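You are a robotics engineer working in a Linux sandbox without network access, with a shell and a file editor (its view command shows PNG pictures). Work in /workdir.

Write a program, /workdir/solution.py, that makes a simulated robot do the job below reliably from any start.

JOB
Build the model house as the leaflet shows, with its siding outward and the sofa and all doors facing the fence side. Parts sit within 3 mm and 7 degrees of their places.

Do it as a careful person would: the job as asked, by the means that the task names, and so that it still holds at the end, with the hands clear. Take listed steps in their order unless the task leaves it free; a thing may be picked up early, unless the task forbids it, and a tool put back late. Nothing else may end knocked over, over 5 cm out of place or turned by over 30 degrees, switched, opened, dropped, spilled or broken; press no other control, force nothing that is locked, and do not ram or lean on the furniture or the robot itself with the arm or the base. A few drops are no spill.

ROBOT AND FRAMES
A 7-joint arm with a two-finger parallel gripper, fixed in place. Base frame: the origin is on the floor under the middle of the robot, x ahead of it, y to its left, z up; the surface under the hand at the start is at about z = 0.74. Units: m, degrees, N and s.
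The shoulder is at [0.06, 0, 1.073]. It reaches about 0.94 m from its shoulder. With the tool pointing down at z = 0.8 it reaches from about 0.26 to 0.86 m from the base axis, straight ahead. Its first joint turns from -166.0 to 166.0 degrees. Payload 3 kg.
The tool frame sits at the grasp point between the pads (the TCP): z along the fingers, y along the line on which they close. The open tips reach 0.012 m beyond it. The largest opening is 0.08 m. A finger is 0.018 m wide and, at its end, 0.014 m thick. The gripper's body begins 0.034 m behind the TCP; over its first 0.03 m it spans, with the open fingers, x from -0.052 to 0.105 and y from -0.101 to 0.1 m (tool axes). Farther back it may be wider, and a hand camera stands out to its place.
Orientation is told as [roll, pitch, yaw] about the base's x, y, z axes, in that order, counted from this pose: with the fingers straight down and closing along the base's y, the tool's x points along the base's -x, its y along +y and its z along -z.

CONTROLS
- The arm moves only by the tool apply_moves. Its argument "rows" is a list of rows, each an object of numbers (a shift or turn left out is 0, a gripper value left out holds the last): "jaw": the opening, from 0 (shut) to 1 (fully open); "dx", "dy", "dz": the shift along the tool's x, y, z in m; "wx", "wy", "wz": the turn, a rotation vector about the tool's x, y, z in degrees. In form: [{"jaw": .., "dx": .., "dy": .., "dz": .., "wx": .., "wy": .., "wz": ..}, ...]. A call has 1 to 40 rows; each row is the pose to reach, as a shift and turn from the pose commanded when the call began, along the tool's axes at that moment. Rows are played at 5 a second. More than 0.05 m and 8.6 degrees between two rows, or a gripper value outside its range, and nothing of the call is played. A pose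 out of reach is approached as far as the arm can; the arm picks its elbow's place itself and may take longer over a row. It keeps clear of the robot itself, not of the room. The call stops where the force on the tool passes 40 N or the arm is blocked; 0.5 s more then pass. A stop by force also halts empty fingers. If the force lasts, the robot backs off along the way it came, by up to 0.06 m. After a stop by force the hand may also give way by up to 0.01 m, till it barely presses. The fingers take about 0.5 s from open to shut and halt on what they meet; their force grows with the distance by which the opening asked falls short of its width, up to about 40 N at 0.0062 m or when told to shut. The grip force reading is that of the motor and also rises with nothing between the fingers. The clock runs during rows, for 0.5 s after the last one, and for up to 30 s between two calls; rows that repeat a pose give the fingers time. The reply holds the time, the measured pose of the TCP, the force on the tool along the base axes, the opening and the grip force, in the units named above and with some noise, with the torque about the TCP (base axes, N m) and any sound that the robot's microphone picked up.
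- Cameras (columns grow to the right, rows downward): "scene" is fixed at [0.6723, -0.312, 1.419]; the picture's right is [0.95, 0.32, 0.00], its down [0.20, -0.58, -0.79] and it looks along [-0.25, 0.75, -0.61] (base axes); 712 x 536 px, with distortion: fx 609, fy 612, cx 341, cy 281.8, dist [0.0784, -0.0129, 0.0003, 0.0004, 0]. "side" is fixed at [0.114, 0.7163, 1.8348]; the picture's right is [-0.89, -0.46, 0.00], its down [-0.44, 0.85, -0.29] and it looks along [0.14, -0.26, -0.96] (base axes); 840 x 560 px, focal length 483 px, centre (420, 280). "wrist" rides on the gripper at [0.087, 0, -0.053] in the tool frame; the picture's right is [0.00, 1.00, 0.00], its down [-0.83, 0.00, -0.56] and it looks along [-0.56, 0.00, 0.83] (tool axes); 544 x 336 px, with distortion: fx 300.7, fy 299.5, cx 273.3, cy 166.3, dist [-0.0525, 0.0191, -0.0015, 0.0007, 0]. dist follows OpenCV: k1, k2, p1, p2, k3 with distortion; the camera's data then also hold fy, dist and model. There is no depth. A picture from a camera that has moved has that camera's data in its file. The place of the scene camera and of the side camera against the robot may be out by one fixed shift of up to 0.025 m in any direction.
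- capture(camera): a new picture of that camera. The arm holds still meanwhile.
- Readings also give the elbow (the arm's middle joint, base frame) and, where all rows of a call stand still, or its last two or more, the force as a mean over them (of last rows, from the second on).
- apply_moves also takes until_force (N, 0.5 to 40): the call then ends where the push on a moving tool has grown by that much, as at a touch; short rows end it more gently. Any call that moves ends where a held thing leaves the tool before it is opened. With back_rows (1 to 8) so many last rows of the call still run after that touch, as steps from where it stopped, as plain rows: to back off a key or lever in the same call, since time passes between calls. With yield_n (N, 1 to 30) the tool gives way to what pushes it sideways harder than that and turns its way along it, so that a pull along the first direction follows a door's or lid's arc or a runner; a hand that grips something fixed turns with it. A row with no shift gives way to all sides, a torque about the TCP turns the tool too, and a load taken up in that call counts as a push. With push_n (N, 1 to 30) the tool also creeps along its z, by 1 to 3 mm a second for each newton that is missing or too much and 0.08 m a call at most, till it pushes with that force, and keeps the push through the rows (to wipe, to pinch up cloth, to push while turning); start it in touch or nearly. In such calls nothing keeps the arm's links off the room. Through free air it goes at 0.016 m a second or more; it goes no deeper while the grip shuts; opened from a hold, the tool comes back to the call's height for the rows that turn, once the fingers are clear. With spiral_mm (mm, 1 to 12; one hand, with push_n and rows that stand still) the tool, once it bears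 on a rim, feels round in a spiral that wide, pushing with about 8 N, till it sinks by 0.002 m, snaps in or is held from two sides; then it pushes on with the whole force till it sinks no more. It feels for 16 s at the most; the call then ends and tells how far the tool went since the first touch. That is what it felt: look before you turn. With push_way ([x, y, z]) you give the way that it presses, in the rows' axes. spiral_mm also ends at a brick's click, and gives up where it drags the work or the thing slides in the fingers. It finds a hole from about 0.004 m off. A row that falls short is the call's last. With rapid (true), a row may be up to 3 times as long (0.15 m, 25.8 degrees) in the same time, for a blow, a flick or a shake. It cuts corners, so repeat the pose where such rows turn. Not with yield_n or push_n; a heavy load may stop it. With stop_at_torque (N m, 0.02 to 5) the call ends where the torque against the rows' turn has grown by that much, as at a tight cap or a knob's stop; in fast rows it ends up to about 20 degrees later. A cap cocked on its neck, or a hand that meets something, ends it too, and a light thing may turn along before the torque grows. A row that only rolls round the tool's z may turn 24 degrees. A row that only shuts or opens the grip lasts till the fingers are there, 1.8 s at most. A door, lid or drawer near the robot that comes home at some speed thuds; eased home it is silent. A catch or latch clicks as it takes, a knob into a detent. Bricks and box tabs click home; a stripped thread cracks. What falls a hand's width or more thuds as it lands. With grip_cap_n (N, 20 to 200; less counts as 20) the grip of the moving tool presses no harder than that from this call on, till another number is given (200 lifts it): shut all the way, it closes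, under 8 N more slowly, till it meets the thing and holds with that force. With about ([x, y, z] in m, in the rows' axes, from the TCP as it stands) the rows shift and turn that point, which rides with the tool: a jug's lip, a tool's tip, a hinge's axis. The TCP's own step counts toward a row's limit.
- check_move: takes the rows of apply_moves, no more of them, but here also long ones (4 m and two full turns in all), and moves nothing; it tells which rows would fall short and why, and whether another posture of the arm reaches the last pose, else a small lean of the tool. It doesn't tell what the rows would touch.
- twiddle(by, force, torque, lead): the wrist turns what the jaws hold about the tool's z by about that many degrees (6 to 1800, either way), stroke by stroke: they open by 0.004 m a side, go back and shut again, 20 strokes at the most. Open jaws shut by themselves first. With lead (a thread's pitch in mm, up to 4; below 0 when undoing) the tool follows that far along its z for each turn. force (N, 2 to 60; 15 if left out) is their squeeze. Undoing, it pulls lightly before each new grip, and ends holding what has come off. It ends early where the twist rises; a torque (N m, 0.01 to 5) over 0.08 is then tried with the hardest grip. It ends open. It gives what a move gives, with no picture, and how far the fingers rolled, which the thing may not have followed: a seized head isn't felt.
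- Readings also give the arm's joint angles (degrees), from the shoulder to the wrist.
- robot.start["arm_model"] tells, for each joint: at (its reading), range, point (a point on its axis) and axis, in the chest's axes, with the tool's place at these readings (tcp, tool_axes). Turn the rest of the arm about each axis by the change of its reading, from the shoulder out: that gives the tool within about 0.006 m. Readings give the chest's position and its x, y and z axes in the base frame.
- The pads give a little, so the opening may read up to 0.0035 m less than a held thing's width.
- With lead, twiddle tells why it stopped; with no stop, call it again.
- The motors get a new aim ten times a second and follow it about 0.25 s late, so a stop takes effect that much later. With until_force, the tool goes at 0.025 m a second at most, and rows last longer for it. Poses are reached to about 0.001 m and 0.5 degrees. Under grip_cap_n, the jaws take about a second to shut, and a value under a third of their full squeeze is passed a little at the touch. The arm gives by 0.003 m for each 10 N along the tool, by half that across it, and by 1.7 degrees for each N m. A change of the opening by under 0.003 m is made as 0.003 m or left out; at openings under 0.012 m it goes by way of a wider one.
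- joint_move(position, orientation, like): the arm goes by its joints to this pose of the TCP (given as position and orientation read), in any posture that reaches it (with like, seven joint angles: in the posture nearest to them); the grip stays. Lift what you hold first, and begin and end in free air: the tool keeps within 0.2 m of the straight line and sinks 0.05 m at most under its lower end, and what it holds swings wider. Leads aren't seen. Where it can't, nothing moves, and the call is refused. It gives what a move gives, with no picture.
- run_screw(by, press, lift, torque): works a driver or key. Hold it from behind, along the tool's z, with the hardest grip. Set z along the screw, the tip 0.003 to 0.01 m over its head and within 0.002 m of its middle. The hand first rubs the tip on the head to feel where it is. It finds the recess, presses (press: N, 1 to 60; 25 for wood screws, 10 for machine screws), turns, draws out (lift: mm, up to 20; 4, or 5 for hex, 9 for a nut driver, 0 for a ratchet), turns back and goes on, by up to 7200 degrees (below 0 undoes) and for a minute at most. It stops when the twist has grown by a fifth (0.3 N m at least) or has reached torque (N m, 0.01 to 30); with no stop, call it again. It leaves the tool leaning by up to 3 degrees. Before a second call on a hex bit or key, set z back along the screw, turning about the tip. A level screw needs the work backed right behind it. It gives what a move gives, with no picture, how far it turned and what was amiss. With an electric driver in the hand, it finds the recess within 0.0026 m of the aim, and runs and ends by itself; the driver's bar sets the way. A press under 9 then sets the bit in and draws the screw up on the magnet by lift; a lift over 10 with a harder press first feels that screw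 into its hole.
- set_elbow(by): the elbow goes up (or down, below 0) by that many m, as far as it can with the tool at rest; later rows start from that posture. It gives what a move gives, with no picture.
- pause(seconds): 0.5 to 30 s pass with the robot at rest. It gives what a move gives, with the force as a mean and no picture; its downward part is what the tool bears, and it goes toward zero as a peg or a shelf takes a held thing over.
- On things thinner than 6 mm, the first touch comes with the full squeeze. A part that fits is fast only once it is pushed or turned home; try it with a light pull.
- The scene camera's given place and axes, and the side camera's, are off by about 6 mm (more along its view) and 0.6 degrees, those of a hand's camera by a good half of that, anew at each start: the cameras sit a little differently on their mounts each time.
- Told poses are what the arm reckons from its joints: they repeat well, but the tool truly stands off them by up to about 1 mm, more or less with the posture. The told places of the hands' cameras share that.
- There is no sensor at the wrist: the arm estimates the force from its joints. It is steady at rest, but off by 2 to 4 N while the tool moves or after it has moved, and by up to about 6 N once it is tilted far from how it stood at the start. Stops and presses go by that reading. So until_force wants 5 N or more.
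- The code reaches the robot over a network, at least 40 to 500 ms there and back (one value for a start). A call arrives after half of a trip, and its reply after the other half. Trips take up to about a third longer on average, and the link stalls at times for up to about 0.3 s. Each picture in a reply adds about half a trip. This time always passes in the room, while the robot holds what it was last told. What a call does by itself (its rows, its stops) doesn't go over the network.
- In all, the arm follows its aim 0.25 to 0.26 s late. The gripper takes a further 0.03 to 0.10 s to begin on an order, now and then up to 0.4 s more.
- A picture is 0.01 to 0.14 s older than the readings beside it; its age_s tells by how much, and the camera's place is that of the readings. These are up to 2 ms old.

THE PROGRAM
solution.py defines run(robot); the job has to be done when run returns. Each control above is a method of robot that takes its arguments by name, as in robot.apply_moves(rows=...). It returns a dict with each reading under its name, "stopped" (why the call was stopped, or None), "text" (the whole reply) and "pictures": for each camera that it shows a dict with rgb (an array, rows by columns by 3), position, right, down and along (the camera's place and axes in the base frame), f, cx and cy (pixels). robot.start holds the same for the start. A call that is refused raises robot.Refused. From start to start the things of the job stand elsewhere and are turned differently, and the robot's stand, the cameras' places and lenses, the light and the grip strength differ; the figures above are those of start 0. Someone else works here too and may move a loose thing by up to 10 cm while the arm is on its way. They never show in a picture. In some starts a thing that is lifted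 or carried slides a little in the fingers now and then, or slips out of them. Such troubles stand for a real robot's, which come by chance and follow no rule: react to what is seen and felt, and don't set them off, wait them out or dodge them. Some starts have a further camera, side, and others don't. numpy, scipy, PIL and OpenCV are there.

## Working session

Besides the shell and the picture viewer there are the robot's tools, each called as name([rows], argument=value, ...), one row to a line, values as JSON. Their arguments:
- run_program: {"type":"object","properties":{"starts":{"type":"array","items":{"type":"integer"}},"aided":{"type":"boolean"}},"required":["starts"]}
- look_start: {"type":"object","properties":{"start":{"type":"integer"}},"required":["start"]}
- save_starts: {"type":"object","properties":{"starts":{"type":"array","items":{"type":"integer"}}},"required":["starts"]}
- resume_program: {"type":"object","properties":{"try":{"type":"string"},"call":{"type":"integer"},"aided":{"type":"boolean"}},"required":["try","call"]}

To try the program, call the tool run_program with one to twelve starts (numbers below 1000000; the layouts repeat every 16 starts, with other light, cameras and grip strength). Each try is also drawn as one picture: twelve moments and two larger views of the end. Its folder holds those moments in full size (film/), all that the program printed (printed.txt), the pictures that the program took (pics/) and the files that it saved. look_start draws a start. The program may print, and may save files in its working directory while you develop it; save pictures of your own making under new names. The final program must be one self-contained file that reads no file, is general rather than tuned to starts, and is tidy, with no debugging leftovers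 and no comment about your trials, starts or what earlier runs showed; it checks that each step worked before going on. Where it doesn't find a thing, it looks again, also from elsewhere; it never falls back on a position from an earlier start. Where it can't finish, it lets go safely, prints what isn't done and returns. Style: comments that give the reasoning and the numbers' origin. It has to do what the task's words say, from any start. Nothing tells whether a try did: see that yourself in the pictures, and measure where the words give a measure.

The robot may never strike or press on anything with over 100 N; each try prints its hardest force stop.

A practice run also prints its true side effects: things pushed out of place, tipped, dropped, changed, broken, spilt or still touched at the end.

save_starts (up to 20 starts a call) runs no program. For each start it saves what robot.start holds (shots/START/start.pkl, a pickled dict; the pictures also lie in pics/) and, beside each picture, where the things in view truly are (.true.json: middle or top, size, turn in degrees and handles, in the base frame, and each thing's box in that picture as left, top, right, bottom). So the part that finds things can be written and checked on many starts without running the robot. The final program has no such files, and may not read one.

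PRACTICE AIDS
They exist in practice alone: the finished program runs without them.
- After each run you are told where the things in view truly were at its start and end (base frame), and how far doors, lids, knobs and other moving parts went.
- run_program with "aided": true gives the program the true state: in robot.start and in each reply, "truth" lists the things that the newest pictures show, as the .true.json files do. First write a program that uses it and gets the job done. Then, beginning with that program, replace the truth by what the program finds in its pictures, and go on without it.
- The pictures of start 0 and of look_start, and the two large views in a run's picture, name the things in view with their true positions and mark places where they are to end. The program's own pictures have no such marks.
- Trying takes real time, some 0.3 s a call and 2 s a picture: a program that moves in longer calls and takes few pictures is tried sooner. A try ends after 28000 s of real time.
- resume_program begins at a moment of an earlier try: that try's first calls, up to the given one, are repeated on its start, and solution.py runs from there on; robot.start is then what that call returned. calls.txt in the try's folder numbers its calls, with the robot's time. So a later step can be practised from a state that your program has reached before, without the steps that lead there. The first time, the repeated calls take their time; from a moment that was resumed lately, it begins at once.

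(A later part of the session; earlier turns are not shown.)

```bash
cd /workdir && cat src/a_geom.py src/b_kit.py
```

```text
import functools
import itertools

import cv2
import numpy as np
from scipy import ndimage
from scipy.sparse.csgraph import dijkstra
from scipy.spatial import ConvexHull, cKDTree
from scipy.spatial.transform import Rotation

MM = 1e-3
X, Y, Z = np.eye(3)


# ---------------------------------------------------------------- poses
# A pose is a 4 x 4 matrix; lengths are in m and angles in degrees.

def pose(p=(0, 0, 0), rot=np.eye(3)):
    out = np.eye(4)
    out[:3, :3], out[:3, 3] = rot, p
    return out


def shift(x=0.0, y=0.0, z=0.0):
    return pose((x, y, z))


def turn(axis, degrees):
    return pose(rot=cv2.Rodrigues(unit(axis) * np.radians(degrees))[0])


def flat(x, y, z, yaw):
    return shift(x, y, z) @ turn(Z, yaw)


def inv(a):
    return pose(-a[:3, :3].T @ a[:3, 3], a[:3, :3].T)


def apply(a, points):
    return np.asarray(points, float) @ a[:3, :3].T + a[:3, 3]


def unit(v):
    v = np.asarray(v, float)
    return v / np.maximum(np.linalg.norm(v, axis=-1, keepdims=True), 1e-12)


def yaw_of(a):
    return np.degrees(np.arctan2(a[1, 0], a[0, 0]))


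def wrap(degrees, period=360.0):
    return (degrees + period / 2) % period - period / 2


def step_of(a):
    """A pose as six numbers: its shift and its rotation vector (radians)."""
    return np.r_[a[:3, 3], Rotation.from_matrix(a[:3, :3]).as_rotvec()]


def from_step(six):
    return pose(six[:3], cv2.Rodrigues(np.array(six[3:], float))[0])


def apart(a, b):
    """Distance and angle between two poses."""
    six = step_of(inv(a) @ b)
    return np.linalg.norm(six[:3]), np.degrees(np.linalg.norm(six[3:]))


def raised(a, height):
    return shift(z=height) @ a


# The six ways in which a box can lie, and all 24 in which it can stand square to the axes.
SIDES_UP = [np.eye(4), turn(X, 90), turn(X, -90), turn(Y, 90), turn(Y, -90), turn(X, 180)]
SQUARE_TURNS = np.array([(turn(Z, a) @ side)[:3, :3] for side in SIDES_UP for a in range(0, 360, 90)])


# ---------------------------------------------------------------- shapes

def box(x, y, z):
    """The corners of a box; a single number is a width about zero."""
    spans = [(-s / 2, s / 2) if np.isscalar(s) else s for s in (x, y, z)]
    return np.array(list(itertools.product(*spans)), float)


def rect(cx, cy, wide, deep, z):
    return np.array([(cx + i * wide / 2, cy + j * deep / 2, z)
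                     for i, j in ((-1, -1), (1, -1), (1, 1), (-1, 1))])


def circle(cx, cy, diameter, z, n=32):
    a = np.arange(n) * 2 * np.pi / n
    return np.c_[cx + diameter / 2 * np.cos(a), cy + diameter / 2 * np.sin(a), np.full(n, z)]


def drum(diameter, z0, z1, n=32):
    return np.r_[circle(0, 0, diameter, z0, n), circle(0, 0, diameter, z1, n)]


def facets(corners):
    """The hull of some points and the distinct planes (n, d) that bound it."""
    hull = ConvexHull(corners)
    _, first, which = np.unique(np.round(hull.equations, 5) + 0.0, axis=0,
                                return_index=True, return_inverse=True)
    return hull, hull.equations[first], which.ravel()


class Shape:
    """What a thing looks like and what room it takes, given in mm.

    It is made of convex solids, which hide things and collide, of edges, which
    are looked for in pictures, and of spots whose paint is known.
    """
    EDGE_STEP = 1.0
    halo = 0.5 * MM   # how much larger it counts where it may hide another thing
    paints = ()       # none for a thing whose paint isn't known all over

    def __init__(self):
        self.solids, self.corners, self._lines, self._spots = [], [], [], []

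    def line(self, a, b, n1, n2=None, bevel=0.0, rim_only=False):
        """An edge between faces with these normals; rim_only: seen as an outline alone."""
        self._lines.append((np.array(a, float), np.array(b, float), unit(n1),
                            unit(n1 if n2 is None else n2), bevel, rim_only))

    def loop(self, points, normal):
        for a, b in zip(points, np.roll(points, -1, axis=0)):
            self.line(a, b, normal)

    def spots(self, points, normal, paint):
        self._spots += [(p, normal, paint) for p in np.reshape(points, (-1, 3))]

    def solid(self, corners, paint=None, bevel=0.0, edges=True, step=5.0):
        """edges: True, False, or a test of an edge's two ends."""
        corners = np.asarray(corners, float)
        hull, planes, which = facets(corners)
        self.solids.append(planes * [1, 1, 1, MM])
        self.corners.append(corners[hull.vertices] * MM)
        for i, beside in enumerate(hull.neighbors if edges else ()):
            for k, j in enumerate(beside):
                if which[i] < which[j]:
                    a, b = corners[np.delete(hull.simplices[i], k)]
                    n1, n2 = planes[which[i], :3], planes[which[j], :3]
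                    if edges is True or edges(a, b):
                        self.line(a, b, n1, n2, bevel, rim_only=n1 @ n2 > 0.9)
        for i, plane in enumerate(planes if paint else ()):
            face = corners[np.unique(hull.simplices[which == i])]
            area = sum(np.linalg.norm(np.cross(*(t[1:] - t[0]))) / 2
                       for t in corners[hull.simplices[which == i]])
            count = int(np.clip(round(area / step ** 2), 1, 40))
            mix = np.random.default_rng(i).dirichlet(np.full(len(face), 0.6), count)
            self.spots(0.75 * mix @ face + 0.25 * face.mean(0), plane[:3], paint)
        return self

    def finish(self):
        """Turns the edges into samples, each on the axis of its edge's rounding."""
        rows = []
        for index, (a, b, n1, n2, bevel, rim_only) in enumerate(self._lines):
            length = np.linalg.norm(b - a)
            n = max(1, int(round(length / self.EDGE_STEP)))
            inward = -bevel * (n1 + n2) / (1 + n1 @ n2)
            for s in (np.arange(n) + 0.5) / n:
                rows.append(np.r_[(a + s * (b - a) + inward) * MM, (b - a) / length, n1, n2,
                                  bevel * MM, rim_only, index])
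        rows = np.reshape(rows, (-1, 15))
        self.points, self.along, self.n1, self.n2 = np.split(rows[:, :12], 4, axis=1)
        self.bevel, self.rim_only, self.line_of = rows[:, 12], rows[:, 13] > 0, rows[:, 14].astype(int)
        self.sharp = self.points + (self.n1 + self.n2) * (
            self.bevel / (1 + (self.n1 * self.n2).sum(1)))[:, None]
        # Golden-ratio ranks: any leading share of them is spread evenly along an edge.
        self.rank = np.arange(len(rows)) * 0.6180339887 % 1
        self.spot_points = np.reshape([s[0] for s in self._spots], (-1, 3)) * MM
        self.spot_normals = np.reshape([s[1] for s in self._spots], (-1, 3)).astype(float)
        self.spot_paints = np.array([s[2] for s in self._spots])
        every = np.concatenate(self.corners)
        self.hull = every[ConvexHull(every).vertices]
        self.low, self.high = every.min(0), every.max(0)
        self.middle = (self.low + self.high) / 2
        self.radius = np.linalg.norm(every - self.middle, axis=1).max()
        return self

    def first_hit(self, eye, points, grow=0.0):
        """What share of each sight line from the eye to a point is free of the solids (own frame)."""
        share, rays = np.ones(len(points)), points - eye
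        reach = np.clip(rays @ (self.middle - eye) / (rays * rays).sum(1), 0, 1)
        near = np.flatnonzero(np.linalg.norm(eye + reach[:, None] * rays - self.middle, axis=1)
                              < self.radius + abs(grow))
        for planes in self.solids if len(near) else ():
            start = planes[:, :3] @ eye + planes[:, 3] - grow
            rate = rays[near] @ planes[:, :3].T
            at = -start / np.where(np.abs(rate) < 1e-12, 1e-12, rate)
            enter = np.maximum(np.where(rate < 0, at, 0).max(1), 0)
            leave = np.where(rate >= 0, at, 1).min(1)
            share[near] = np.minimum(share[near], np.where(enter < leave, enter, 1))
        return share

    def clearance(self, points):
        """How far points (own frame) are outside; a lower bound that is exact over faces."""
        return np.min([(points @ p[:, :3].T + p[:, 3]).max(1) for p in self.solids], axis=0)
# ---------------------------------------------------------------- the kit
# All sizes are in mm, measured once on close pictures of the parts. A part's frame has z up,
# its origin in the middle of the face it rests on when built in, and its front (siding, door,
# seat) toward -y. The base's origin is the middle of its lawn, with the fence side toward -y.

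HOUSE_X, HOUSE_Y = -75.0, 35.0
WALL_HIGH, TAB_DEEP = 62.0, 8.0


def above(z):
    return lambda a, b: max(a[2], b[2]) > z + 0.01


def on_front(s, y, cx, wide, z0, z1, paint=None):
    """A painted rectangle on a face that looks toward -y."""
    s.loop(np.array([(cx - wide / 2, y, z0), (cx + wide / 2, y, z0),
                     (cx + wide / 2, y, z1), (cx - wide / 2, y, z1)]), -Y)
    if paint:
        s.spots([(cx + i * wide, y, z0 + k * (z1 - z0))
                 for i in (-0.25, 0, 0.25) for k in (0.25, 0.5, 0.75)], -Y, paint)


def make_base():
    s = Shape().solid(box(330, 210, (-20, 0)), edges=lambda a, b: min(a[2], b[2]) > -1)
    hx, hy = HOUSE_X, HOUSE_Y
    for opening in [(hx, hy - 45, 95.8, 6.7), (hx, hy + 45, 95.8, 6.7),
                    (hx - 63, hy, 6.7, 72.8), (hx + 63, hy, 6.7, 72.8),
                    (-122, -88, 51.2, 5.7), (-28, -88, 51.2, 5.7),
                    (40, 45, 49.2, 67.2), (124, -45, 23.2, 29.2), (-93, 43, 45.2, 21.2)]:
        s.loop(rect(*opening, 0), Z)
    for ring in [(124, 52, 51.2), (124, 52, 64.3), (-41, 49, 19.2)]:
        s.loop(circle(*ring, 0, 48), Z)
    for x, y in ((hx - 8, -14), (hx + 8, -14), (18, 11), (62, 11)):   # path and driveway
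        s.line((x, -105, 0), (x, y, 0), Z)
    s.spots([(x, y, 0) for x in (-155, -110, -40, 5, 80, 155) for y in (-70, -40)], Z, "green")
    s.spots([(x, y, 0) for x in (-155, 5, 80) for y in (10, 50, 95)], Z, "green")
    s.spots([(x, y, 0) for x in (-120, -95, -70, -45) for y in (10, 68)], Z, "wood")
    s.spots([(40, y, 0) for y in (-85, -55, -25, -5)], Z, "grey")
    return s.finish()


def make_table():
    """Its origin is the middle of its top, with the robot toward -y."""
    s = Shape().solid(box(1200, 700, (-25, 0)), bevel=2, edges=lambda a, b: min(a[2], b[2]) > -1)
    s.spots([(x, -330, 0) for x in range(-550, 551, 100)], Z, "table")
    s.spots([(x, y, 0) for x in (-580, 580) for y in range(-300, 100, 100)], Z, "table")
    return s.finish()


def make_surroundings():
    """In the table's frame: the wall with its brochure rack, the water cooler and the dispenser."""
    s = Shape()
    for x, y in (((-900, 900), (290, 500)), ((-900, -620), (-150, 290)), ((650, 900), (150, 290))):
        s.solid(box(x, y, (0, 1000)), edges=False)
    return s.finish()


RACK_WALL_SLOTS = [(0, y) for y in (-67.5, -22.5, 22.5, 67.5)]
RACK_FENCE_SLOTS = [(x, 135.5) for x in (-45, 45)]


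def make_rack(loaded=False):
    """Its origin lies on its top, midway between the two middle wall slots."""
    s = Shape().solid(box(176, (-89, 157), (-18, 0)), edges=above(-18))
    s.spots([(x, y, 0) for x in (-80, -68, 68, 80) for y in range(-80, 100, 30)], Z, "slate")
    s.spots([(x, y, 0) for x in (-70, -25, 25, 70) for y in (110, 150)], Z, "slate")
    for x, y in () if loaded else RACK_FENCE_SLOTS:
        s.loop(rect(x, y, 51.2, 5.7, 0), Z)
    for (_, y), side in itertools.product(() if loaded else RACK_WALL_SLOTS, (-3.35, 3.35)):
        s.line((-36, y + side, 0), (36, y + side, 0), Z)
    for _, y in RACK_WALL_SLOTS if loaded else ():
        s.solid(box(96, (y - 3, y + 3), (0, WALL_HIGH)), edges=lambda a, b: a[0] != b[0] and a[2] > 0)
        s.spots([(x, y, WALL_HIGH) for x in range(-42, 43, 12)], Z, "wood")
    return s.finish()


def make_leaflet():
    """A board that leans back from its foot, with all the room under it counted as solid."""
    lean = turn(X, 60)
    face = apply(lean, rect(0, 155, 424, 310, 0)) + 2 * Z
    s = Shape().solid(np.r_[face, face * [1, 1, 0], rect(0, 90, 424, 180, 0)], edges=False)
    s.loop(face, lean[:3, 2])
    s.loop(apply(lean, rect(102, 45.5, 108, 69, 0)) + 2 * Z, lean[:3, 2])   # the view from above
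    printed = {"green": [(60, 27), (90, 27), (132, 20), (150, 40), (-62, 38), (-85, 22)],
               "red": [(60, 48), (60, 68), (90, 48), (90, 68), (-120, 72), (-105, 68)],
               "paper": [(x, y) for x in (-185, -25, 25, 185) for y in (25, 60)]}
    for paint, places in printed.items():
        s.spots(apply(lean, [(x, y, 0) for x, y in places]) + 2 * Z, lean[:3, 2], paint)
    return s.finish()


def make_wall(long, windows, door=False, peg=False):
    s = Shape().solid(box(long, 6, (0, WALL_HIGH)))
    s.solid(box(long - 24, 6, (-TAB_DEEP, 0)), edges=False)
    for x in windows:
        on_front(s, -3, x, 22.5, 22.5, 47.5, "glass")
    if door:
        on_front(s, -3, 0, 19, 0, 45, "door")
    if peg:
        s.solid(drum(5, WALL_HIGH, WALL_HIGH + 7.5, 12), edges=False)
    along = np.linspace(-long / 2 + 5, long / 2 - 5, 9)
    s.spots([(x, -3, z) for x in along for z in (52, 57)], -Y, "yellow")
    s.spots([(x, -3, z) for x in along[[0, 1, 2, 6, 7, 8]] for z in (8, 15)], -Y, "yellow")
    s.spots([(x, 3, z) for x in along for z in (15, 35, 55)], Y, "wood")
    s.spots([(x, 0, WALL_HIGH) for x in along], Z, "wood")
    for side in (-1, 1):
        s.spots([(side * long / 2, 0, z) for z in (10, 25, 40, 55)], side * X, "wood")
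    return s.finish()


def make_fence():
    s = Shape().solid(box(76, 4.5, (0, 5)), "white", bevel=0.4)
    for x in range(-35, 36, 10):
        s.solid(box((x - 3, x + 3), 4.5, (5, 28)), "white", bevel=0.6, edges=above(5), step=8)
    s.solid(box(70, 3, (16, 20)), edges=False)
    s.solid(box(50, 4.5, (-TAB_DEEP, 0)), edges=False)
    return s.finish()


def make_sofa():
    s = Shape().solid(box(44, 20, (0, 14)), "blue", bevel=2,
                      edges=lambda a, b: min(a[2], b[2]) < 1 or max(a[1], b[1]) < 0)
    s.solid(box(43.6, (4, 10), (14, 26)), "blue", bevel=2, edges=above(14))
    for x in ((-21.8, -17), (17, 21.8)):
        s.solid(box(x, (-10, 4), (14, 20)), "blue", bevel=1.5,
                edges=lambda a, b: max(a[2], b[2]) > 15 and min(a[1], b[1]) < 0)
    return s.finish()


def make_heater():
    s = Shape().solid(np.r_[drum(18, 0, 39), circle(0, 0, 16.5, 41), circle(0, 0, 13, 42)], edges=False)
    for a, b in zip(circle(0, 0, 18, 0), np.roll(circle(0, 0, 18, 0), 1, axis=0)):
        out = unit(a + b)
        s.line(a, b, out, -Z, bevel=1, rim_only=True)
        s.line(a + 42 * Z, b + 42 * Z, out, Z, bevel=3.5, rim_only=True)
        s.line(a + Z, a + 39 * Z, out, apply(turn(Z, 360 / 32), out), rim_only=True)
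    for z in (10, 20, 30):
        for p in circle(0, 0, 18, z, 8):
            s.spots(p, unit(p * [1, 1, 0]), "steel")
    s.spots(circle(0, 0, 11, 42, 6), Z, "steel")
    return s.solid(drum(6, 42, 47, 16), edges=above(42)).finish()


def make_attic():
    s = Shape().solid(box(140, 100, (0, 8)), "wood", step=12)
    s.solid(box(50, 12, (8, 26)), "wood", bevel=0.8, step=8)
    for x in (-63, 63):
        s.loop(circle(x, 0, 6.6, 8, 16), Z)
    return s.finish()


ROOF_RIDGE, ROOF_EAVE = 44.0, 1.3
CHIMNEY_X = 52.0


def make_house_roof():
    def slope(y):
        return ROOF_RIDGE - abs(y) * (ROOF_RIDGE - ROOF_EAVE) / 56

    ends = [(x, y, slope(y)) for x in (-75, 75) for y in (-56, 0, 56)]
    s = Shape().solid(np.r_[rect(0, 0, 150, 112, 0), ends], "red", step=12,
                      edges=lambda a, b: a[1] != 0 or b[1] != 0)
    s.solid(box((-43, 27), 12, (slope(6), 56)), "red", bevel=1.2, edges=above(slope(6)), step=8)
    half = 7.6
    for side in (-1, 1):
        normal = (0, side * (ROOF_RIDGE - ROOF_EAVE), 56)
        rim = [(CHIMNEY_X + i * half, side * j * half, slope(j * half))
               for i, j in ((-1, 0), (-1, 1), (1, 1), (1, 0))]
        for a, b in zip(rim, rim[1:]):
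            s.line(a, b, normal)
    return s.finish()


def make_chimney():
    s = Shape().solid(box(14, 14, (0, 39)), "brick", bevel=0.5, edges=lambda a, b: min(a[2], b[2]) < 1)
    return s.solid(box(17, 17, (39, 43)), "dark", bevel=0.5).finish()


def make_garage():
    s = Shape().solid(box(48, 66, (0, 44)))
    s.loop(rect(0, 0, 38, 56, 44), Z)
    on_front(s, -33, 0, 38, 4, 36, "grey")
    for side in (-1, 1):
        s.spots([(side * 24, y, z) for y in (-24, -8, 8, 24) for z in (10, 22, 34)], side * X, "yellow")
        s.spots([(side * 21.5, y, 44) for y in (-24, -8, 8, 24)], Z, "yellow")
        s.spots([(x, side * 30.5, 44) for x in (-15, 0, 15)], Z, "yellow")
    s.spots([(x, 33, z) for x in (-10, 0, 10) for z in (12, 20, 28)], Y, "yellow")
    s.spots([(x, y, 44) for x in (-10, 10) for y in (-18, 0, 18)], Z, "yellow")
    return s.finish()


def make_garage_roof():
    s = Shape().solid(box(54, 72, (0, 9)), "dark", bevel=0.5, step=10)
    return s.solid(box(37, 55, (-8, 0)), edges=False).finish()


def make_pool():
    s = Shape().solid(drum(50, 0, 20, 48))
    s.loop(circle(0, 0, 45, 20, 48), Z)
    s.spots(np.r_[circle(0, 0, 34, 20, 12), circle(0, 0, 16, 20, 6)], Z, "water")
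    return s.finish()


def make_doghouse():
    ridge = [(0, -14, 30), (0, 14, 30)]
    s = Shape().solid(np.r_[box(22, 28, (0, 20)), ridge], bevel=0.6)
    s.spots([(x, -14, z) for x in (-3, 0, 3) for z in (6, 9, 12)], -Y, "hole")
    s.spots([(x, 14, z) for x in (-3, 0, 3) for z in (6, 9, 12)], Y, "orange")
    for side in (-1, 1):
        s.spots([(side * 11, y, z) for y in (-9, 0, 9) for z in (6, 14)], side * X, "orange")
        s.spots([(side * x, y, 30 - x * 10 / 11) for x in (3, 7) for y in (-9, 0, 9)],
                unit((side * 10, 0, 11)), "orange")
    return s.finish()


def make_finger(side):
    """In the tool's axes, with its pad's face at y = 0."""
    s, mirror = Shape(), np.array([1, side, 1])
    s.solid(box(18, (0, 14.6), (-5, 12)) * mirror, edges=False)
    s.solid(np.r_[box(18, (9, 16), (-5, -4)), box(21, (17, 27), (-34, -19))] * mirror, edges=False)
    s.line(mirror * (9, 9.35, -3), mirror * (9, 9.35, 7), X)      # dark pad against white finger
    s.line(mirror * (9, 1, 10.15), mirror * (9, 8, 10.15), X)     # the pad's tip, rounded off
    s.line(mirror * (7, 8.55, -5.1), mirror * (-7, 8.55, -5.1), -Z)   # the pad's back
    s.halo = 2 * MM
    return s.finish()


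def kind(shape, paints, period, grips=()):
    """Tells a shape what a search for it and a grasp on it have to know.

    paints: what to look for; period: the turn about z after which it is the same (0: round);
    grips: boxes with the axes along which the jaws may close on them.
    """
    shape.paints, shape.period, shape.grips = paints, period, grips
    shape.likes = [turn(Z, a) for a in np.arange(0, 360, period or 15)]
    return shape


def wall_kind(long, windows, **features):
    return kind(make_wall(long, windows, **features), ("yellow", "wood"), 360,
                [(box(long, 6, (0, WALL_HIGH)), "y"), (box(long - 24, 6, (-TAB_DEEP, WALL_HIGH)), "z")])


BASE = kind(make_base(), ("green",), 360)
RACK, FULL_RACK = kind(make_rack(), ("slate",), 360), kind(make_rack(loaded=True), ("slate",), 360)
TABLE_TOP = kind(make_table(), ("table",), 360)
LEAFLET, SURROUNDINGS = make_leaflet(), make_surroundings()
LOOSE = {   # the large and plain ones first: each one found narrows the search for the rest
    "house roof": kind(make_house_roof(), ("red",), 360, [(box((-43, 27), 12, (40, 56)), "y")]),
    "attic floor": kind(make_attic(), ("wood",), 180, [(box(50, 12, (8, 26)), "xy")]),
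    "garage": kind(make_garage(), ("yellow",), 360, [(box(48, 66, (0, 44)), "xy")]),
    "garage roof": kind(make_garage_roof(), ("dark",), 180, [(box(54, 72, (0, 9)), "xy")]),
    "pool": kind(make_pool(), ("water",), 0, [(box(6, 50, (0, 20)), "y")]),
    "sofa": kind(make_sofa(), ("blue",), 360, [(box(44, 20, (0, 19)), "x"), (box(44, 20, (0, 17)), "y")]),
    "doghouse": kind(make_doghouse(), ("orange",), 360, [(box(22, 28, (0, 20)), "x"), (box(20, 28, (0, 24)), "y")]),
    "chimney": kind(make_chimney(), ("brick", "dark"), 90, [(box(17, 17, (39, 43)), "y")]),
    "heater": kind(make_heater(), ("steel",), 0, [(box(6, 18, (0, 39)), "y")]),
}
WALLS = {"end wall": wall_kind(96, [0], peg=True), "door wall": wall_kind(119, [-37, 37], door=True),
         "window wall": wall_kind(119, [-37, 0, 37])}
FENCE = kind(make_fence(), ("white",), 180, [(box(76, 4.5, (0, 28)), "xy"), (box(50, 4.5, (-TAB_DEEP, 28)), "z")])
KINDS = {**LOOSE, **WALLS, "fence": FENCE}


class Place:
    """Where a part is to go (mm, degrees), in the frame of what carries it.

    entry: how far above its place the part is when it starts to fit in.
    lead_in: the way down to there, as (shift along the part, height, tilt).
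    rest: its pose at that spot, if it isn't upright; cost: how unwelcome it is as a stop on the way.
    """

    def __init__(self, carrier, at, entry, lead_in=(), rest=np.eye(4), cost=1.5):
        self.carrier, self.entry, self.rest, self.cost = carrier, entry * MM, rest, cost
        self.seat = max(2 * MM, 0.3 * self.entry)   # from this height it drops home by itself
        self.at = flat(*np.multiply(at[:3], MM), at[3])
        self.lead_in = [shift(x * MM, 0, z * MM) @ turn(Y, tilt)
                        for x, z, tilt in [*(lead_in or [(0, entry + 12, 0)]), (0, entry + 3, 0)]]


class Step:
    def __init__(self, name, part, *place):
        self.name, self.shape, self.place = name, KINDS[part], Place(*place)


# A long wall has only 0.5 mm a side between the end walls, but these can lean outward a little.
# So one corner dips in first and pushes its end wall aside, which makes room for the other.
BETWEEN_WALLS = [(-2.5, WALL_HIGH + 14, 4), (-2.5, WALL_HIGH, 4), (2, WALL_HIGH, 4), (2, WALL_HIGH - 5, 0),
                 (0, WALL_HIGH - 9, 0)]

# The leaflet's steps 2 to 8. Within a step the lower part comes first, to leave the hand room.
STEPS = [
    Step("sofa", "sofa", "base", (-93, 43, -5, 0), 5),
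    Step("heater", "heater", "base", (-41, 49, -7, 0), 7),
    Step("left wall", "end wall", "base", (HOUSE_X - 63, HOUSE_Y, 0, -90), TAB_DEEP),
    Step("right wall", "end wall", "base", (HOUSE_X + 63, HOUSE_Y, 0, 90), TAB_DEEP),
    Step("door wall", "door wall", "base", (HOUSE_X, HOUSE_Y - 45, 0, 0), TAB_DEEP, BETWEEN_WALLS),
    Step("window wall", "window wall", "base", (HOUSE_X, HOUSE_Y + 45, 0, 180), TAB_DEEP, BETWEEN_WALLS),
    Step("garage", "garage", "base", (40, 45, -5, 0), 5),
    Step("attic floor", "attic floor", "base", (HOUSE_X, HOUSE_Y, WALL_HIGH, 0), 7.5),
    Step("garage roof", "garage roof", "garage", (0, 0, 44, 0), 8),
    Step("house roof", "house roof", "attic floor", (0, 0, 8, 0), 18),
    Step("pool", "pool", "base", (124, 52, -5, 0), 5),
    Step("doghouse", "doghouse", "base", (124, -45, -5, 0), 5),
    Step("chimney", "chimney", "house roof", (CHIMNEY_X, 0, 26, 0), 18),
    Step("right fence", "fence", "base", (-28, -88, 0, 0), TAB_DEEP),
    Step("left fence", "fence", "base", (-122, -88, 0, 0), TAB_DEEP),
]
```

```bash
cd /workdir && cat src/c_view.py src/d_find.py
```

```text
# ---------------------------------------------------------------- pictures

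# The hand camera's told place in the tool frame (columns: right, down, along).
# Its true place differs at each start and is measured, see Sight.mount.
TOLD_MOUNT = pose((0.0868, 0, -0.0531)) @ turn(Y, -34.19) @ turn(Z, 90)
MOUNT_LEEWAY = (3, 3, 3, 0.4, 0.4, 0.4)   # mm and degrees, as the robot's data sheet says
FULL_OPENING = 0.08
FINGER_ROW = 245   # the fingers never reach above this row of the picture


# Each paint against the bare table: log(red / green), log(blue / green) and log(brightness),
# then the spread of the three over lit and shaded faces.
PAINTS = {
    "green": (-0.33, -0.49, -0.45, 0.09, 0.10, 0.45), "wood": (0.19, -0.33, -0.45, 0.05, 0.07, 0.55),
    "yellow": (0.07, -0.50, -0.30, 0.045, 0.11, 0.70), "blue": (-0.33, 0.46, -0.90, 0.17, 0.14, 0.55),
    "brick": (0.20, -0.16, -0.80, 0.06, 0.06, 0.40), "dark": (0.00, 0.04, -0.98, 0.07, 0.07, 0.28),
    "slate": (-0.03, 0.06, -0.60, 0.04, 0.04, 0.28), "hole": (0.20, -0.10, -1.80, 0.20, 0.20, 0.45),
    "orange": (0.59, -0.70, -0.60, 0.13, 0.20, 0.45), "red": (0.63, -0.06, -1.05, 0.16, 0.09, 0.55),
    "door": (1.15, -0.02, -0.80, 0.28, 0.14, 0.60), "glass": (-0.24, 0.21, -0.55, 0.10, 0.09, 0.60),
    "water": (-0.80, 0.30, -0.35, 0.28, 0.10, 0.45), "steel": (-0.02, 0.035, -0.42, 0.028, 0.028, 0.28),
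    "white": (0.00, 0.02, -0.10, 0.04, 0.04, 0.45), "grey": (-0.01, 0.015, -0.25, 0.05, 0.06, 0.45),
    "paper": (0.00, 0.02, 0.40, 0.05, 0.05, 0.30), "table": (0.00, 0.00, -0.10, 0.04, 0.04, 0.45),
}


class Body:
    """A shape at a pose: in the base frame, or in the tool frame while it is held."""

    def __init__(self, name, shape, at, held=False):
        self.name, self.shape, self.at, self.held = name, shape, at, held

    def moved(self, at, held=None):
        return Body(self.name, self.shape, at, self.held if held is None else held)


FINGER, OTHER_FINGER = make_finger(1), make_finger(-1)


def fingers(opening):
    return [Body("fingers", FINGER, shift(y=opening / 2), held=True),
            Body("fingers", OTHER_FINGER, shift(y=-opening / 2), held=True)]


class View:
    """One picture, with the pose of the tool and the jaws' opening when it was taken."""

    def __init__(self, picture, opening=0.08):
        self.rgb = picture["rgb"].astype(np.float32)
        self.smooth = cv2.GaussianBlur(self.rgb, (0, 0), 0.6)
        self.focal = np.array([picture["f"], picture.get("fy", picture["f"])])
        self.centre = np.array([picture["cx"], picture["cy"]])
        self.dist = np.array(picture.get("dist", np.zeros(5)), float)
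        axes = np.c_[picture["right"], picture["down"], picture["along"]]
        self.told = pose(picture["position"], Rotation.from_matrix(axes).as_matrix())
        self.tool = self.told @ inv(TOLD_MOUNT)
        self.opening = opening
        self.size = np.array(self.rgb.shape[1::-1])
        red, green, blue = cv2.split(np.log(self.smooth + 6))
        self.tint = np.dstack([red - green, blue - green, (red + green + blue) / 3])
        self._ridges = {}

    def ridges(self, slack):
        """For eight directions, how surely an edge across it lies within slack pixels."""
        if slack not in self._ridges:
            level = cv2.blur(self.smooth.mean(2), (7, 7))[..., None] + 40
            gx, gy = (cv2.Sobel(self.smooth, -1, i, 1 - i) / 8 * 100 / level for i in (1, 0))
            steps = np.array([np.linalg.norm(gx * np.cos(a) + gy * np.sin(a), axis=2)
                              for a in np.arange(8) * np.pi / 8])
            steps = np.maximum(steps - 1.5 * np.roll(steps, 4, axis=0) - 1, 0)
            disc = cv2.getStructuringElement(cv2.MORPH_ELLIPSE, (2 * slack - 1,) * 2)
            self._ridges[slack] = np.array([
                cv2.GaussianBlur(cv2.dilate(s / (s + 2), disc), (0, 0), 0.6 * slack) for s in steps], np.float16)
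        return self._ridges[slack]

    def pixels(self, points):
        """Projects points given in the camera's frame; also tells which fall in the picture."""
        depth = np.maximum(points[:, 2], 1e-3)
        x, y = np.clip(points[:, 0] / depth, -2, 2), np.clip(points[:, 1] / depth, -2, 2)
        k1, k2, p1, p2, k3 = self.dist
        r2 = x * x + y * y
        gain = 1 + r2 * (k1 + r2 * (k2 + r2 * k3))
        uv = np.c_[x * gain + 2 * p1 * x * y + p2 * (r2 + 2 * x * x),
                   y * gain + 2 * p2 * x * y + p1 * (r2 + 2 * y * y)] * self.focal + self.centre
        return uv, (points[:, 2] > 0.02) & (r2 < 1.6) & ((uv > 2) & (uv < self.size - 3)).all(1)


def sample(image, uv):
    """Bilinear values of an image at pixel positions of any array shape."""
    spots = np.ascontiguousarray(uv, np.float32).reshape(-1, 2)
    count = len(spots)
    spots = np.r_[spots, np.zeros((-count % 512 + 512, 2), np.float32)].reshape(-1, 512, 2)
    values = cv2.remap(image, spots, None, cv2.INTER_LINEAR, borderMode=cv2.BORDER_REPLICATE)
    return values.reshape(-1, *image.shape[2:])[:count].reshape(uv.shape[:-1] + image.shape[2:])


def find_edges(view, uv, normal, reach):
    """Looks along each normal for a step in colour; gives its offset (px) and strength."""
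    offsets = np.arange(-reach - 2.0, reach + 2.01, 0.5)
    tangent = normal[:, ::-1] * [-1, 1]
    grid = uv[:, None] + offsets[:, None] * normal[:, None]
    profile = sum(sample(view.smooth, grid + side * tangent[:, None]) for side in (-1, 0, 1)) / 3
    slope = np.linalg.norm(profile[:, 2:] - profile[:, :-2], axis=2)
    slope = slope / (profile[:, 1:-1].mean((1, 2))[:, None] + 40) * 100
    offsets = offsets[1:-1]
    peak = np.zeros_like(slope, bool)
    peak[:, 1:-1] = (slope[:, 1:-1] >= slope[:, :-2]) & (slope[:, 1:-1] > slope[:, 2:])
    # Of several steps the nearer one wins unless the other is much stronger.
    merit = peak * np.sqrt(slope) * np.exp(-0.5 * (offsets / (0.7 * reach)) ** 2)
    best = np.clip(merit.argmax(1), 1, len(offsets) - 2)
    rows = np.arange(len(uv))
    left, mid, right = (slope[rows, best + k] for k in (-1, 0, 1))
    fine = 0.25 * (left - right) / np.minimum(left - 2 * mid + right, -1e-6)
    return offsets[best] + np.clip(fine, -0.25, 0.25), mid * peak[rows, best]


class Sight:
    """Lays shapes over pictures and fits their poses to the edges seen."""
    WEAKEST = 2.5   # a step of this strength just stands out from the grain

    def __init__(self):
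        self.mount = TOLD_MOUNT.copy()
        self.table_tint = np.zeros(3)

    def in_camera(self, view, body):
        return inv(self.mount) @ (body.at if body.held else inv(view.tool) @ body.at)

    def unhidden(self, view, points, body, others):
        """Which of these points of a body (camera frame) no finger or other body covers."""
        free = np.ones(len(points), bool)
        for other in [body, *others, *fingers(view.opening)]:
            if other is body or other.name != body.name:
                back = inv(self.in_camera(view, other))
                # Other things count a little larger, to keep their outlines out of the search.
                grow = -0.25 * MM if other is body else other.shape.halo
                free &= other.shape.first_hit(back[:3, 3], apply(back, points), grow) == 1
        return free

    def outline(self, view, body, others, spacing=3.0):
        """Visible edge samples: indices, camera points, pixels and normals in the picture."""
        shape, at = body.shape, self.in_camera(view, body)
        rays = unit(shape.points - inv(at)[:3, 3])
        f1, f2 = -(rays * shape.n1).sum(1), -(rays * shape.n2).sum(1)
        rim = (f1 > 0) != (f2 > 0)
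        depth = np.maximum(shape.points @ at[2, :3] + at[2, 3], 0.02)
        across = np.cross(rays, shape.along)
        length = np.linalg.norm(across, axis=1) * shape.EDGE_STEP * MM * view.focal[0] / depth
        # An inner edge of a face seen at a grazing angle melts into that face's other edge.
        keep = (rim | ((np.minimum(f1, f2) > 0.1) & ~shape.rim_only)) & (shape.rank < length / spacing)
        index = np.flatnonzero(keep)
        out = unit(shape.n1[index] + shape.n2[index])
        across = unit(across[index])
        across *= np.where((across * out).sum(1) < 0, -1, 1)[:, None]
        own = shape.points[index] + shape.bevel[index, None] * np.where(rim[index, None], across, out)
        points = apply(at, own)
        uv, good = view.pixels(points)
        good[good] = self.unhidden(view, apply(at, shape.sharp[index[good]]), body, others)
        index, points, uv = index[good], points[good], uv[good]
        ahead = view.pixels(points + shape.along[index] @ at[:3, :3].T * 0.1 * MM)[0]
        return index, points, uv, unit(ahead - uv)[:, ::-1] * [-1, 1]

    def measure(self, view, body, others, reach, spacing=3.0):
        """Edge offsets (px), their weights, and their slopes by a small move in the camera frame."""
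        index, points, uv, normal = self.outline(view, body, others, spacing)
        offset, strength = find_edges(view, uv, normal, reach)
        weight = np.clip((strength - self.WEAKEST) / (3 * self.WEAKEST), 0, 1)
        by_shift = np.c_[normal, -(normal * points[:, :2]).sum(1) / points[:, 2]]
        by_shift *= view.focal[0] / points[:, 2:]
        return index, offset, weight, np.c_[by_shift, np.cross(points, by_shift)]

    def fit(self, views, body, others, leeway, reaches=(5, 3, 2), calibrate=False, known=()):
        """Moves a body onto its edges in the views; with calibrate, the camera's mount too.

        leeway: how far it may be from where it stands, in mm along and degrees about the axes
        of its parent frame. Returns the moved body and the spread of its pose, in the same units.
        """
        scale = np.tile([MM] * 3 + [np.radians(1)] * 3, 2)
        leeway = np.r_[leeway, MOUNT_LEEWAY if calibrate else np.full(6, 1e-4)]
        moved = np.zeros(12)
        for reach in reaches:
            for _ in range(6):
                pivot = pose(apply(body.at, body.shape.middle))
                lhs, rhs = np.diag(leeway ** -2.0), -moved / leeway ** 2
                for view, thing in itertools.product(views, [body, *known]):
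                    index, offset, weight, slope = self.measure(view, thing, others, reach)
                    weight = weight / (1 + (offset / (0.35 * reach)) ** 2) ** 2 / 0.4 ** 2
                    # The samples of one edge share its error, which is larger on a rounded edge.
                    shared = (0.1 * MM + 0.25 * thing.shape.bevel[index]) * np.linalg.norm(slope[:, :3], axis=1)
                    line = thing.shape.line_of[index]
                    weight = weight / (1 + (shared ** 2 + 0.1 ** 2) * np.bincount(line, weight)[line])
                    by_body = slope @ carry_over(self.in_camera(view, body.moved(pivot)))
                    rows = np.c_[by_body * (thing is body), -slope] * scale
                    lhs += rows.T @ (rows * weight[:, None])
                    rhs += rows.T @ (weight * offset)
                step = np.linalg.solve(lhs, rhs)
                moved += step
                body = body.moved(pivot @ from_step((step * scale)[:6]) @ inv(pivot) @ body.at)
                if calibrate:
                    self.mount = self.mount @ from_step((step * scale)[6:])
                if np.abs(step).max() < 0.025 * reach:
                    break
        return body, np.sqrt(np.diag(np.linalg.inv(lhs)))[:6]

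    def take_white(self, views):
        """The table is the commonest plain grey; its tint stands for the light and the camera."""
        tints = np.concatenate([v.tint[:FINGER_ROW:4, ::4].reshape(-1, 3) for v in views])
        for width in (0.25, 0.08):
            plain = (np.abs(tints - self.table_tint)[:, :2] < width).all(1) & (tints[:, 2] > np.log(45))
            self.table_tint = np.median(tints[plain], axis=0)

    def likeness(self, tints, paints):
        """From 0 to 1: how well tints (last axis) match a paint, or a row of paints."""
        known = np.array([PAINTS[p] for p in np.atleast_1d(paints)], np.float32).reshape(-1, 6)
        off = (tints - self.table_tint.astype(np.float32) - known[:, :3]) / known[:, 3:]
        return np.exp(-0.25 * (off * off).sum(-1))

    def spots_in_view(self, view, body, others):
        """Camera points and paints of the spots that the camera has a fair look at."""
        shape, at = body.shape, self.in_camera(view, body)
        points = apply(at, shape.spot_points)
        good = view.pixels(points)[1] & ((unit(points) * (shape.spot_normals @ at[:3, :3].T)).sum(1) < -0.25)
        good[good] = self.unhidden(view, points[good], body, others)
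        return points[good], shape.spot_paints[good]

    def paint_match(self, views, body, others):
        """The likeness of each spot in view, and the spots' paints."""
        seen = [(view, *self.spots_in_view(view, body, others)) for view in views]
        return (np.concatenate([self.likeness(sample(v.tint, v.pixels(points)[0]), paints)
                                for v, points, paints in seen]),
                np.concatenate([paints for _, _, paints in seen]))

    def quality(self, views, body, others):
        """The shares of its edges and of its paint that are where they should be."""
        found = [self.measure(view, body, others, 2) for view in views]
        edges = np.concatenate([weight * np.exp(-offset ** 2 / 2) for _, offset, weight, _ in found])
        paint, _ = self.paint_match(views, body, others)
        return edges.sum() / (len(edges) + 10), (paint.sum() + 1) / (len(paint) + 2)

    def search(self, views, body, others, starts, span, step, axes=(X, Y), keep=3):
        """Slides the body about each starting pose, along two axes; gives the best poses."""
        line = np.arange(-int(span / step), int(span / step) + 1) * step
        grid = (line[:, None, None] * axes[0] + line[:, None] * axes[1]).reshape(-1, 3)
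        found = []
        for start in starts:
            trial, sums = body.moved(start), np.zeros((4, len(grid)))
            for view in views:
                distance = np.linalg.norm(apply(self.in_camera(view, trial), body.shape.middle))
                slack = int(np.clip(0.5 * step * view.focal[0] / distance + 0.7, 1, 8))
                moves = grid @ self.in_camera(view, body.moved(np.eye(4)))[:3, :3].T
                _, edge_points, _, normal = self.outline(view, trial, others, spacing=1.5 + 2.5 * slack)
                spot_points, paints = self.spots_in_view(view, trial, others)
                points = np.r_[edge_points, spot_points]
                uv, inside = view.pixels((moves[:, None] + points).reshape(-1, 3))
                u, v = np.round(uv * inside[:, None]).astype(int).T.reshape(2, len(grid), len(points))
                inside, n = inside.reshape(u.shape), len(edge_points)
                way = np.round(np.arctan2(normal[:, 1], normal[:, 0]) * 8 / np.pi).astype(int) % 8
                edges = view.ridges(slack)[way, v[:, :n], u[:, :n]] * inside[:, :n].astype(float)
                paint = self.likeness(view.tint[v[:, n:], u[:, n:]], paints) * inside[:, n:]
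                sums += [edges.sum(1), inside[:, :n].sum(1), paint.sum(1), inside[:, n:].sum(1)]
            score = sums[0] / (sums[1] + 6) + (sums[2] + 0.5) / (sums[3] + 2)
            found.append((score.max(), pose(grid[score.argmax()]) @ start))
        best = []
        for _, at in sorted(found, key=lambda f: -f[0]):
            if len(best) < keep and all(apart(at, b)[0] > 2.5 * step or apart(at, b)[1] > 25 for b in best):
                best.append(at)
        return best


def carry_over(a):
    """Takes a small move (shift, turn) given in a pose's own frame to its parent frame."""
    out = np.zeros((6, 6))
    out[:3, :3] = out[3:, 3:] = a[:3, :3]
    out[:3, 3:] = np.cross(a[:3, 3], a[:3, :3].T).T
    return out
# ---------------------------------------------------------------- finding things

RESTING = (5, 5, 0.4, 0.15, 0.15, 6)   # leeway of a thing that stands on something level
CELL = 4 * MM


def grid_step(shape):
    return float(np.clip(shape.radius / 14, 1.5 * MM, 10 * MM))


def turned_about_middle(shape, at, axis, angles):
    pivot = pose(apply(at, shape.middle))
    return [pivot @ turn(axis, angle) @ inv(pivot) @ at for angle in angles]


def turn_step(shape):
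    """An angle that moves the shape's rim by a little more than a step of the search."""
    return np.degrees(1.6 * grid_step(shape) / shape.radius)


class Finder(Sight):
    """Finds shapes in pictures: first by their paint, then by their edges."""

    def patches(self, view, paints):
        if paints == ("steel",):
            # Grey on the grey table: a patch that is darker and bluer than a plain table round it.
            tint = view.tint - self.table_tint.astype(np.float32)
            own, around = cv2.GaussianBlur(tint, (0, 0), 2), cv2.medianBlur(
                np.clip(tint * 100 + 128, 0, 255).astype(np.uint8), 41) / np.float32(100) - 1.28
            odd = np.clip((own - around) @ [-10, 10, -1.5], 0, 1)
            return (odd * (np.abs(own) < (0.1, 0.1, 0.9)).all(2)
                    * (np.abs(around) < (0.04, 0.04, 0.55)).all(2)).astype(np.float32)
        return np.max([self.likeness(view.tint, paint) for paint in paints], axis=0)

    def covered(self, view, bodies):
        """The pixels that these bodies or the fingers take up."""
        mask = np.zeros(view.rgb.shape[:2], np.uint8)
        mask[FINGER_ROW:] = 1
        for body in bodies:
            for corners in body.shape.corners:
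                points = apply(self.in_camera(view, body), corners)
                if points[:, 2].min() > 0.03:
                    cv2.fillConvexPoly(mask, cv2.convexHull(view.pixels(points)[0].astype(np.int32)), 1)
        return cv2.dilate(mask, np.ones((5, 5), np.uint8)).astype(np.float32)

    def from_above(self, views, images, centre, span, height, others=()):
        """Cells of a level plane, and the mean of what the images show there beside the others."""
        line = np.arange(-span, span, CELL)
        cells = np.stack(np.meshgrid(centre[0] + line, centre[1] + line, [height]), -1).reshape(-1, 3)
        total, looks = np.zeros((2, len(cells)))
        for view, image in zip(views, images):
            uv, inside = view.pixels(apply(inv(view.tool @ self.mount), cells))
            inside[inside] = sample(self.covered(view, others), uv[inside]) < 0.5
            total[inside] += sample(image, uv[inside])
            looks += inside
        return cells, (total / (looks + 0.6)).reshape(len(line), -1)

    def seeds(self, views, shape, height, centre, span, others):
        """Places where all views that look there see a patch of its paint, the best first."""
        patches = [self.patches(view, shape.paints) for view in views]
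        cells, level = self.from_above(views, patches, centre, span, height, others)
        width = np.sort(shape.high - shape.low)[1] / CELL
        level = ndimage.gaussian_filter(level, width / 4)
        # A small thing is a patch on its own, not a piece of a large one.
        level = level - 0.7 * ndimage.gaussian_filter(level, width)
        peaks = np.flatnonzero((level == ndimage.maximum_filter(level, max(width, 5))) & (level > 0.02))
        return cells[peaks[np.argsort(-level.ravel()[peaks])]]

    def best_views(self, views, point, count):
        """The nearest views that have a point well inside their picture."""
        ranked = []
        for view in views:
            own = apply(inv(view.tool @ self.mount), [point])
            (u, v), inside = (a[0] for a in view.pixels(own))
            edge = min(u, view.size[0] - u, v, FINGER_ROW + 40 - v)
            if inside and edge > 0:
                ranked.append((np.linalg.norm(own) + 0.3 * max(0, 1 - edge / 60), view))
        return [view for _, view in sorted(ranked, key=lambda r: r[0])[:count]]

    def locate(self, views, body, others, starts, span, leeway=RESTING, axes=(X, Y)):
        """Searches about these poses and fits the best; gives Findings, the best first."""
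        shape, step, out = body.shape, grid_step(body.shape), []
        for at in self.search(views, body, others, starts, span, step, axes):
            if step > 2.5 * MM:
                near = turned_about_middle(shape, at, np.cross(*axes), np.linspace(-1, 1, 9) * turn_step(shape))
                at = self.search(views, body, others, near, 1.6 * step, step / 4, axes, keep=1)[0]
            fitted, _ = self.fit(views, body.moved(at), others, leeway, (4, 2))
            out.append(Finding(fitted, *self.quality(views, fitted, others)))
        return sorted(out, key=lambda f: -f.merit)

    def either_way(self, views, body, others):
        """A standing body fitted as it is and turned round, the better Finding first."""
        both = []
        for at in (body.at, body.at @ turn(Z, 180)):
            both += self.locate(views, body, others, [at], 2 * grid_step(body.shape) + 0.1 * body.shape.radius)[:1]
        return sorted(both, key=lambda f: -f.merit)

    def standing_near(self, views, body, others, floor, point, span):
        """The best Finding of a body that stands upright near a point, turned any way."""
        shape = body.shape
        start = shift(point[0], point[1], floor - shape.low[2]) @ pose(-shape.middle * [1, 1, 0])
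        starts = turned_about_middle(shape, start, Z, np.arange(0, shape.period + 1e-3, turn_step(shape)))
        return self.locate(views, body, others, starts, span)[0]


class Finding:
    def __init__(self, body, edges, paint):
        self.body, self.edges, self.paint = body, edges, paint
        # The right paint alone proves little: the table is as pale as a fence.
        self.merit = edges + min(paint, 1.7 * edges)
```

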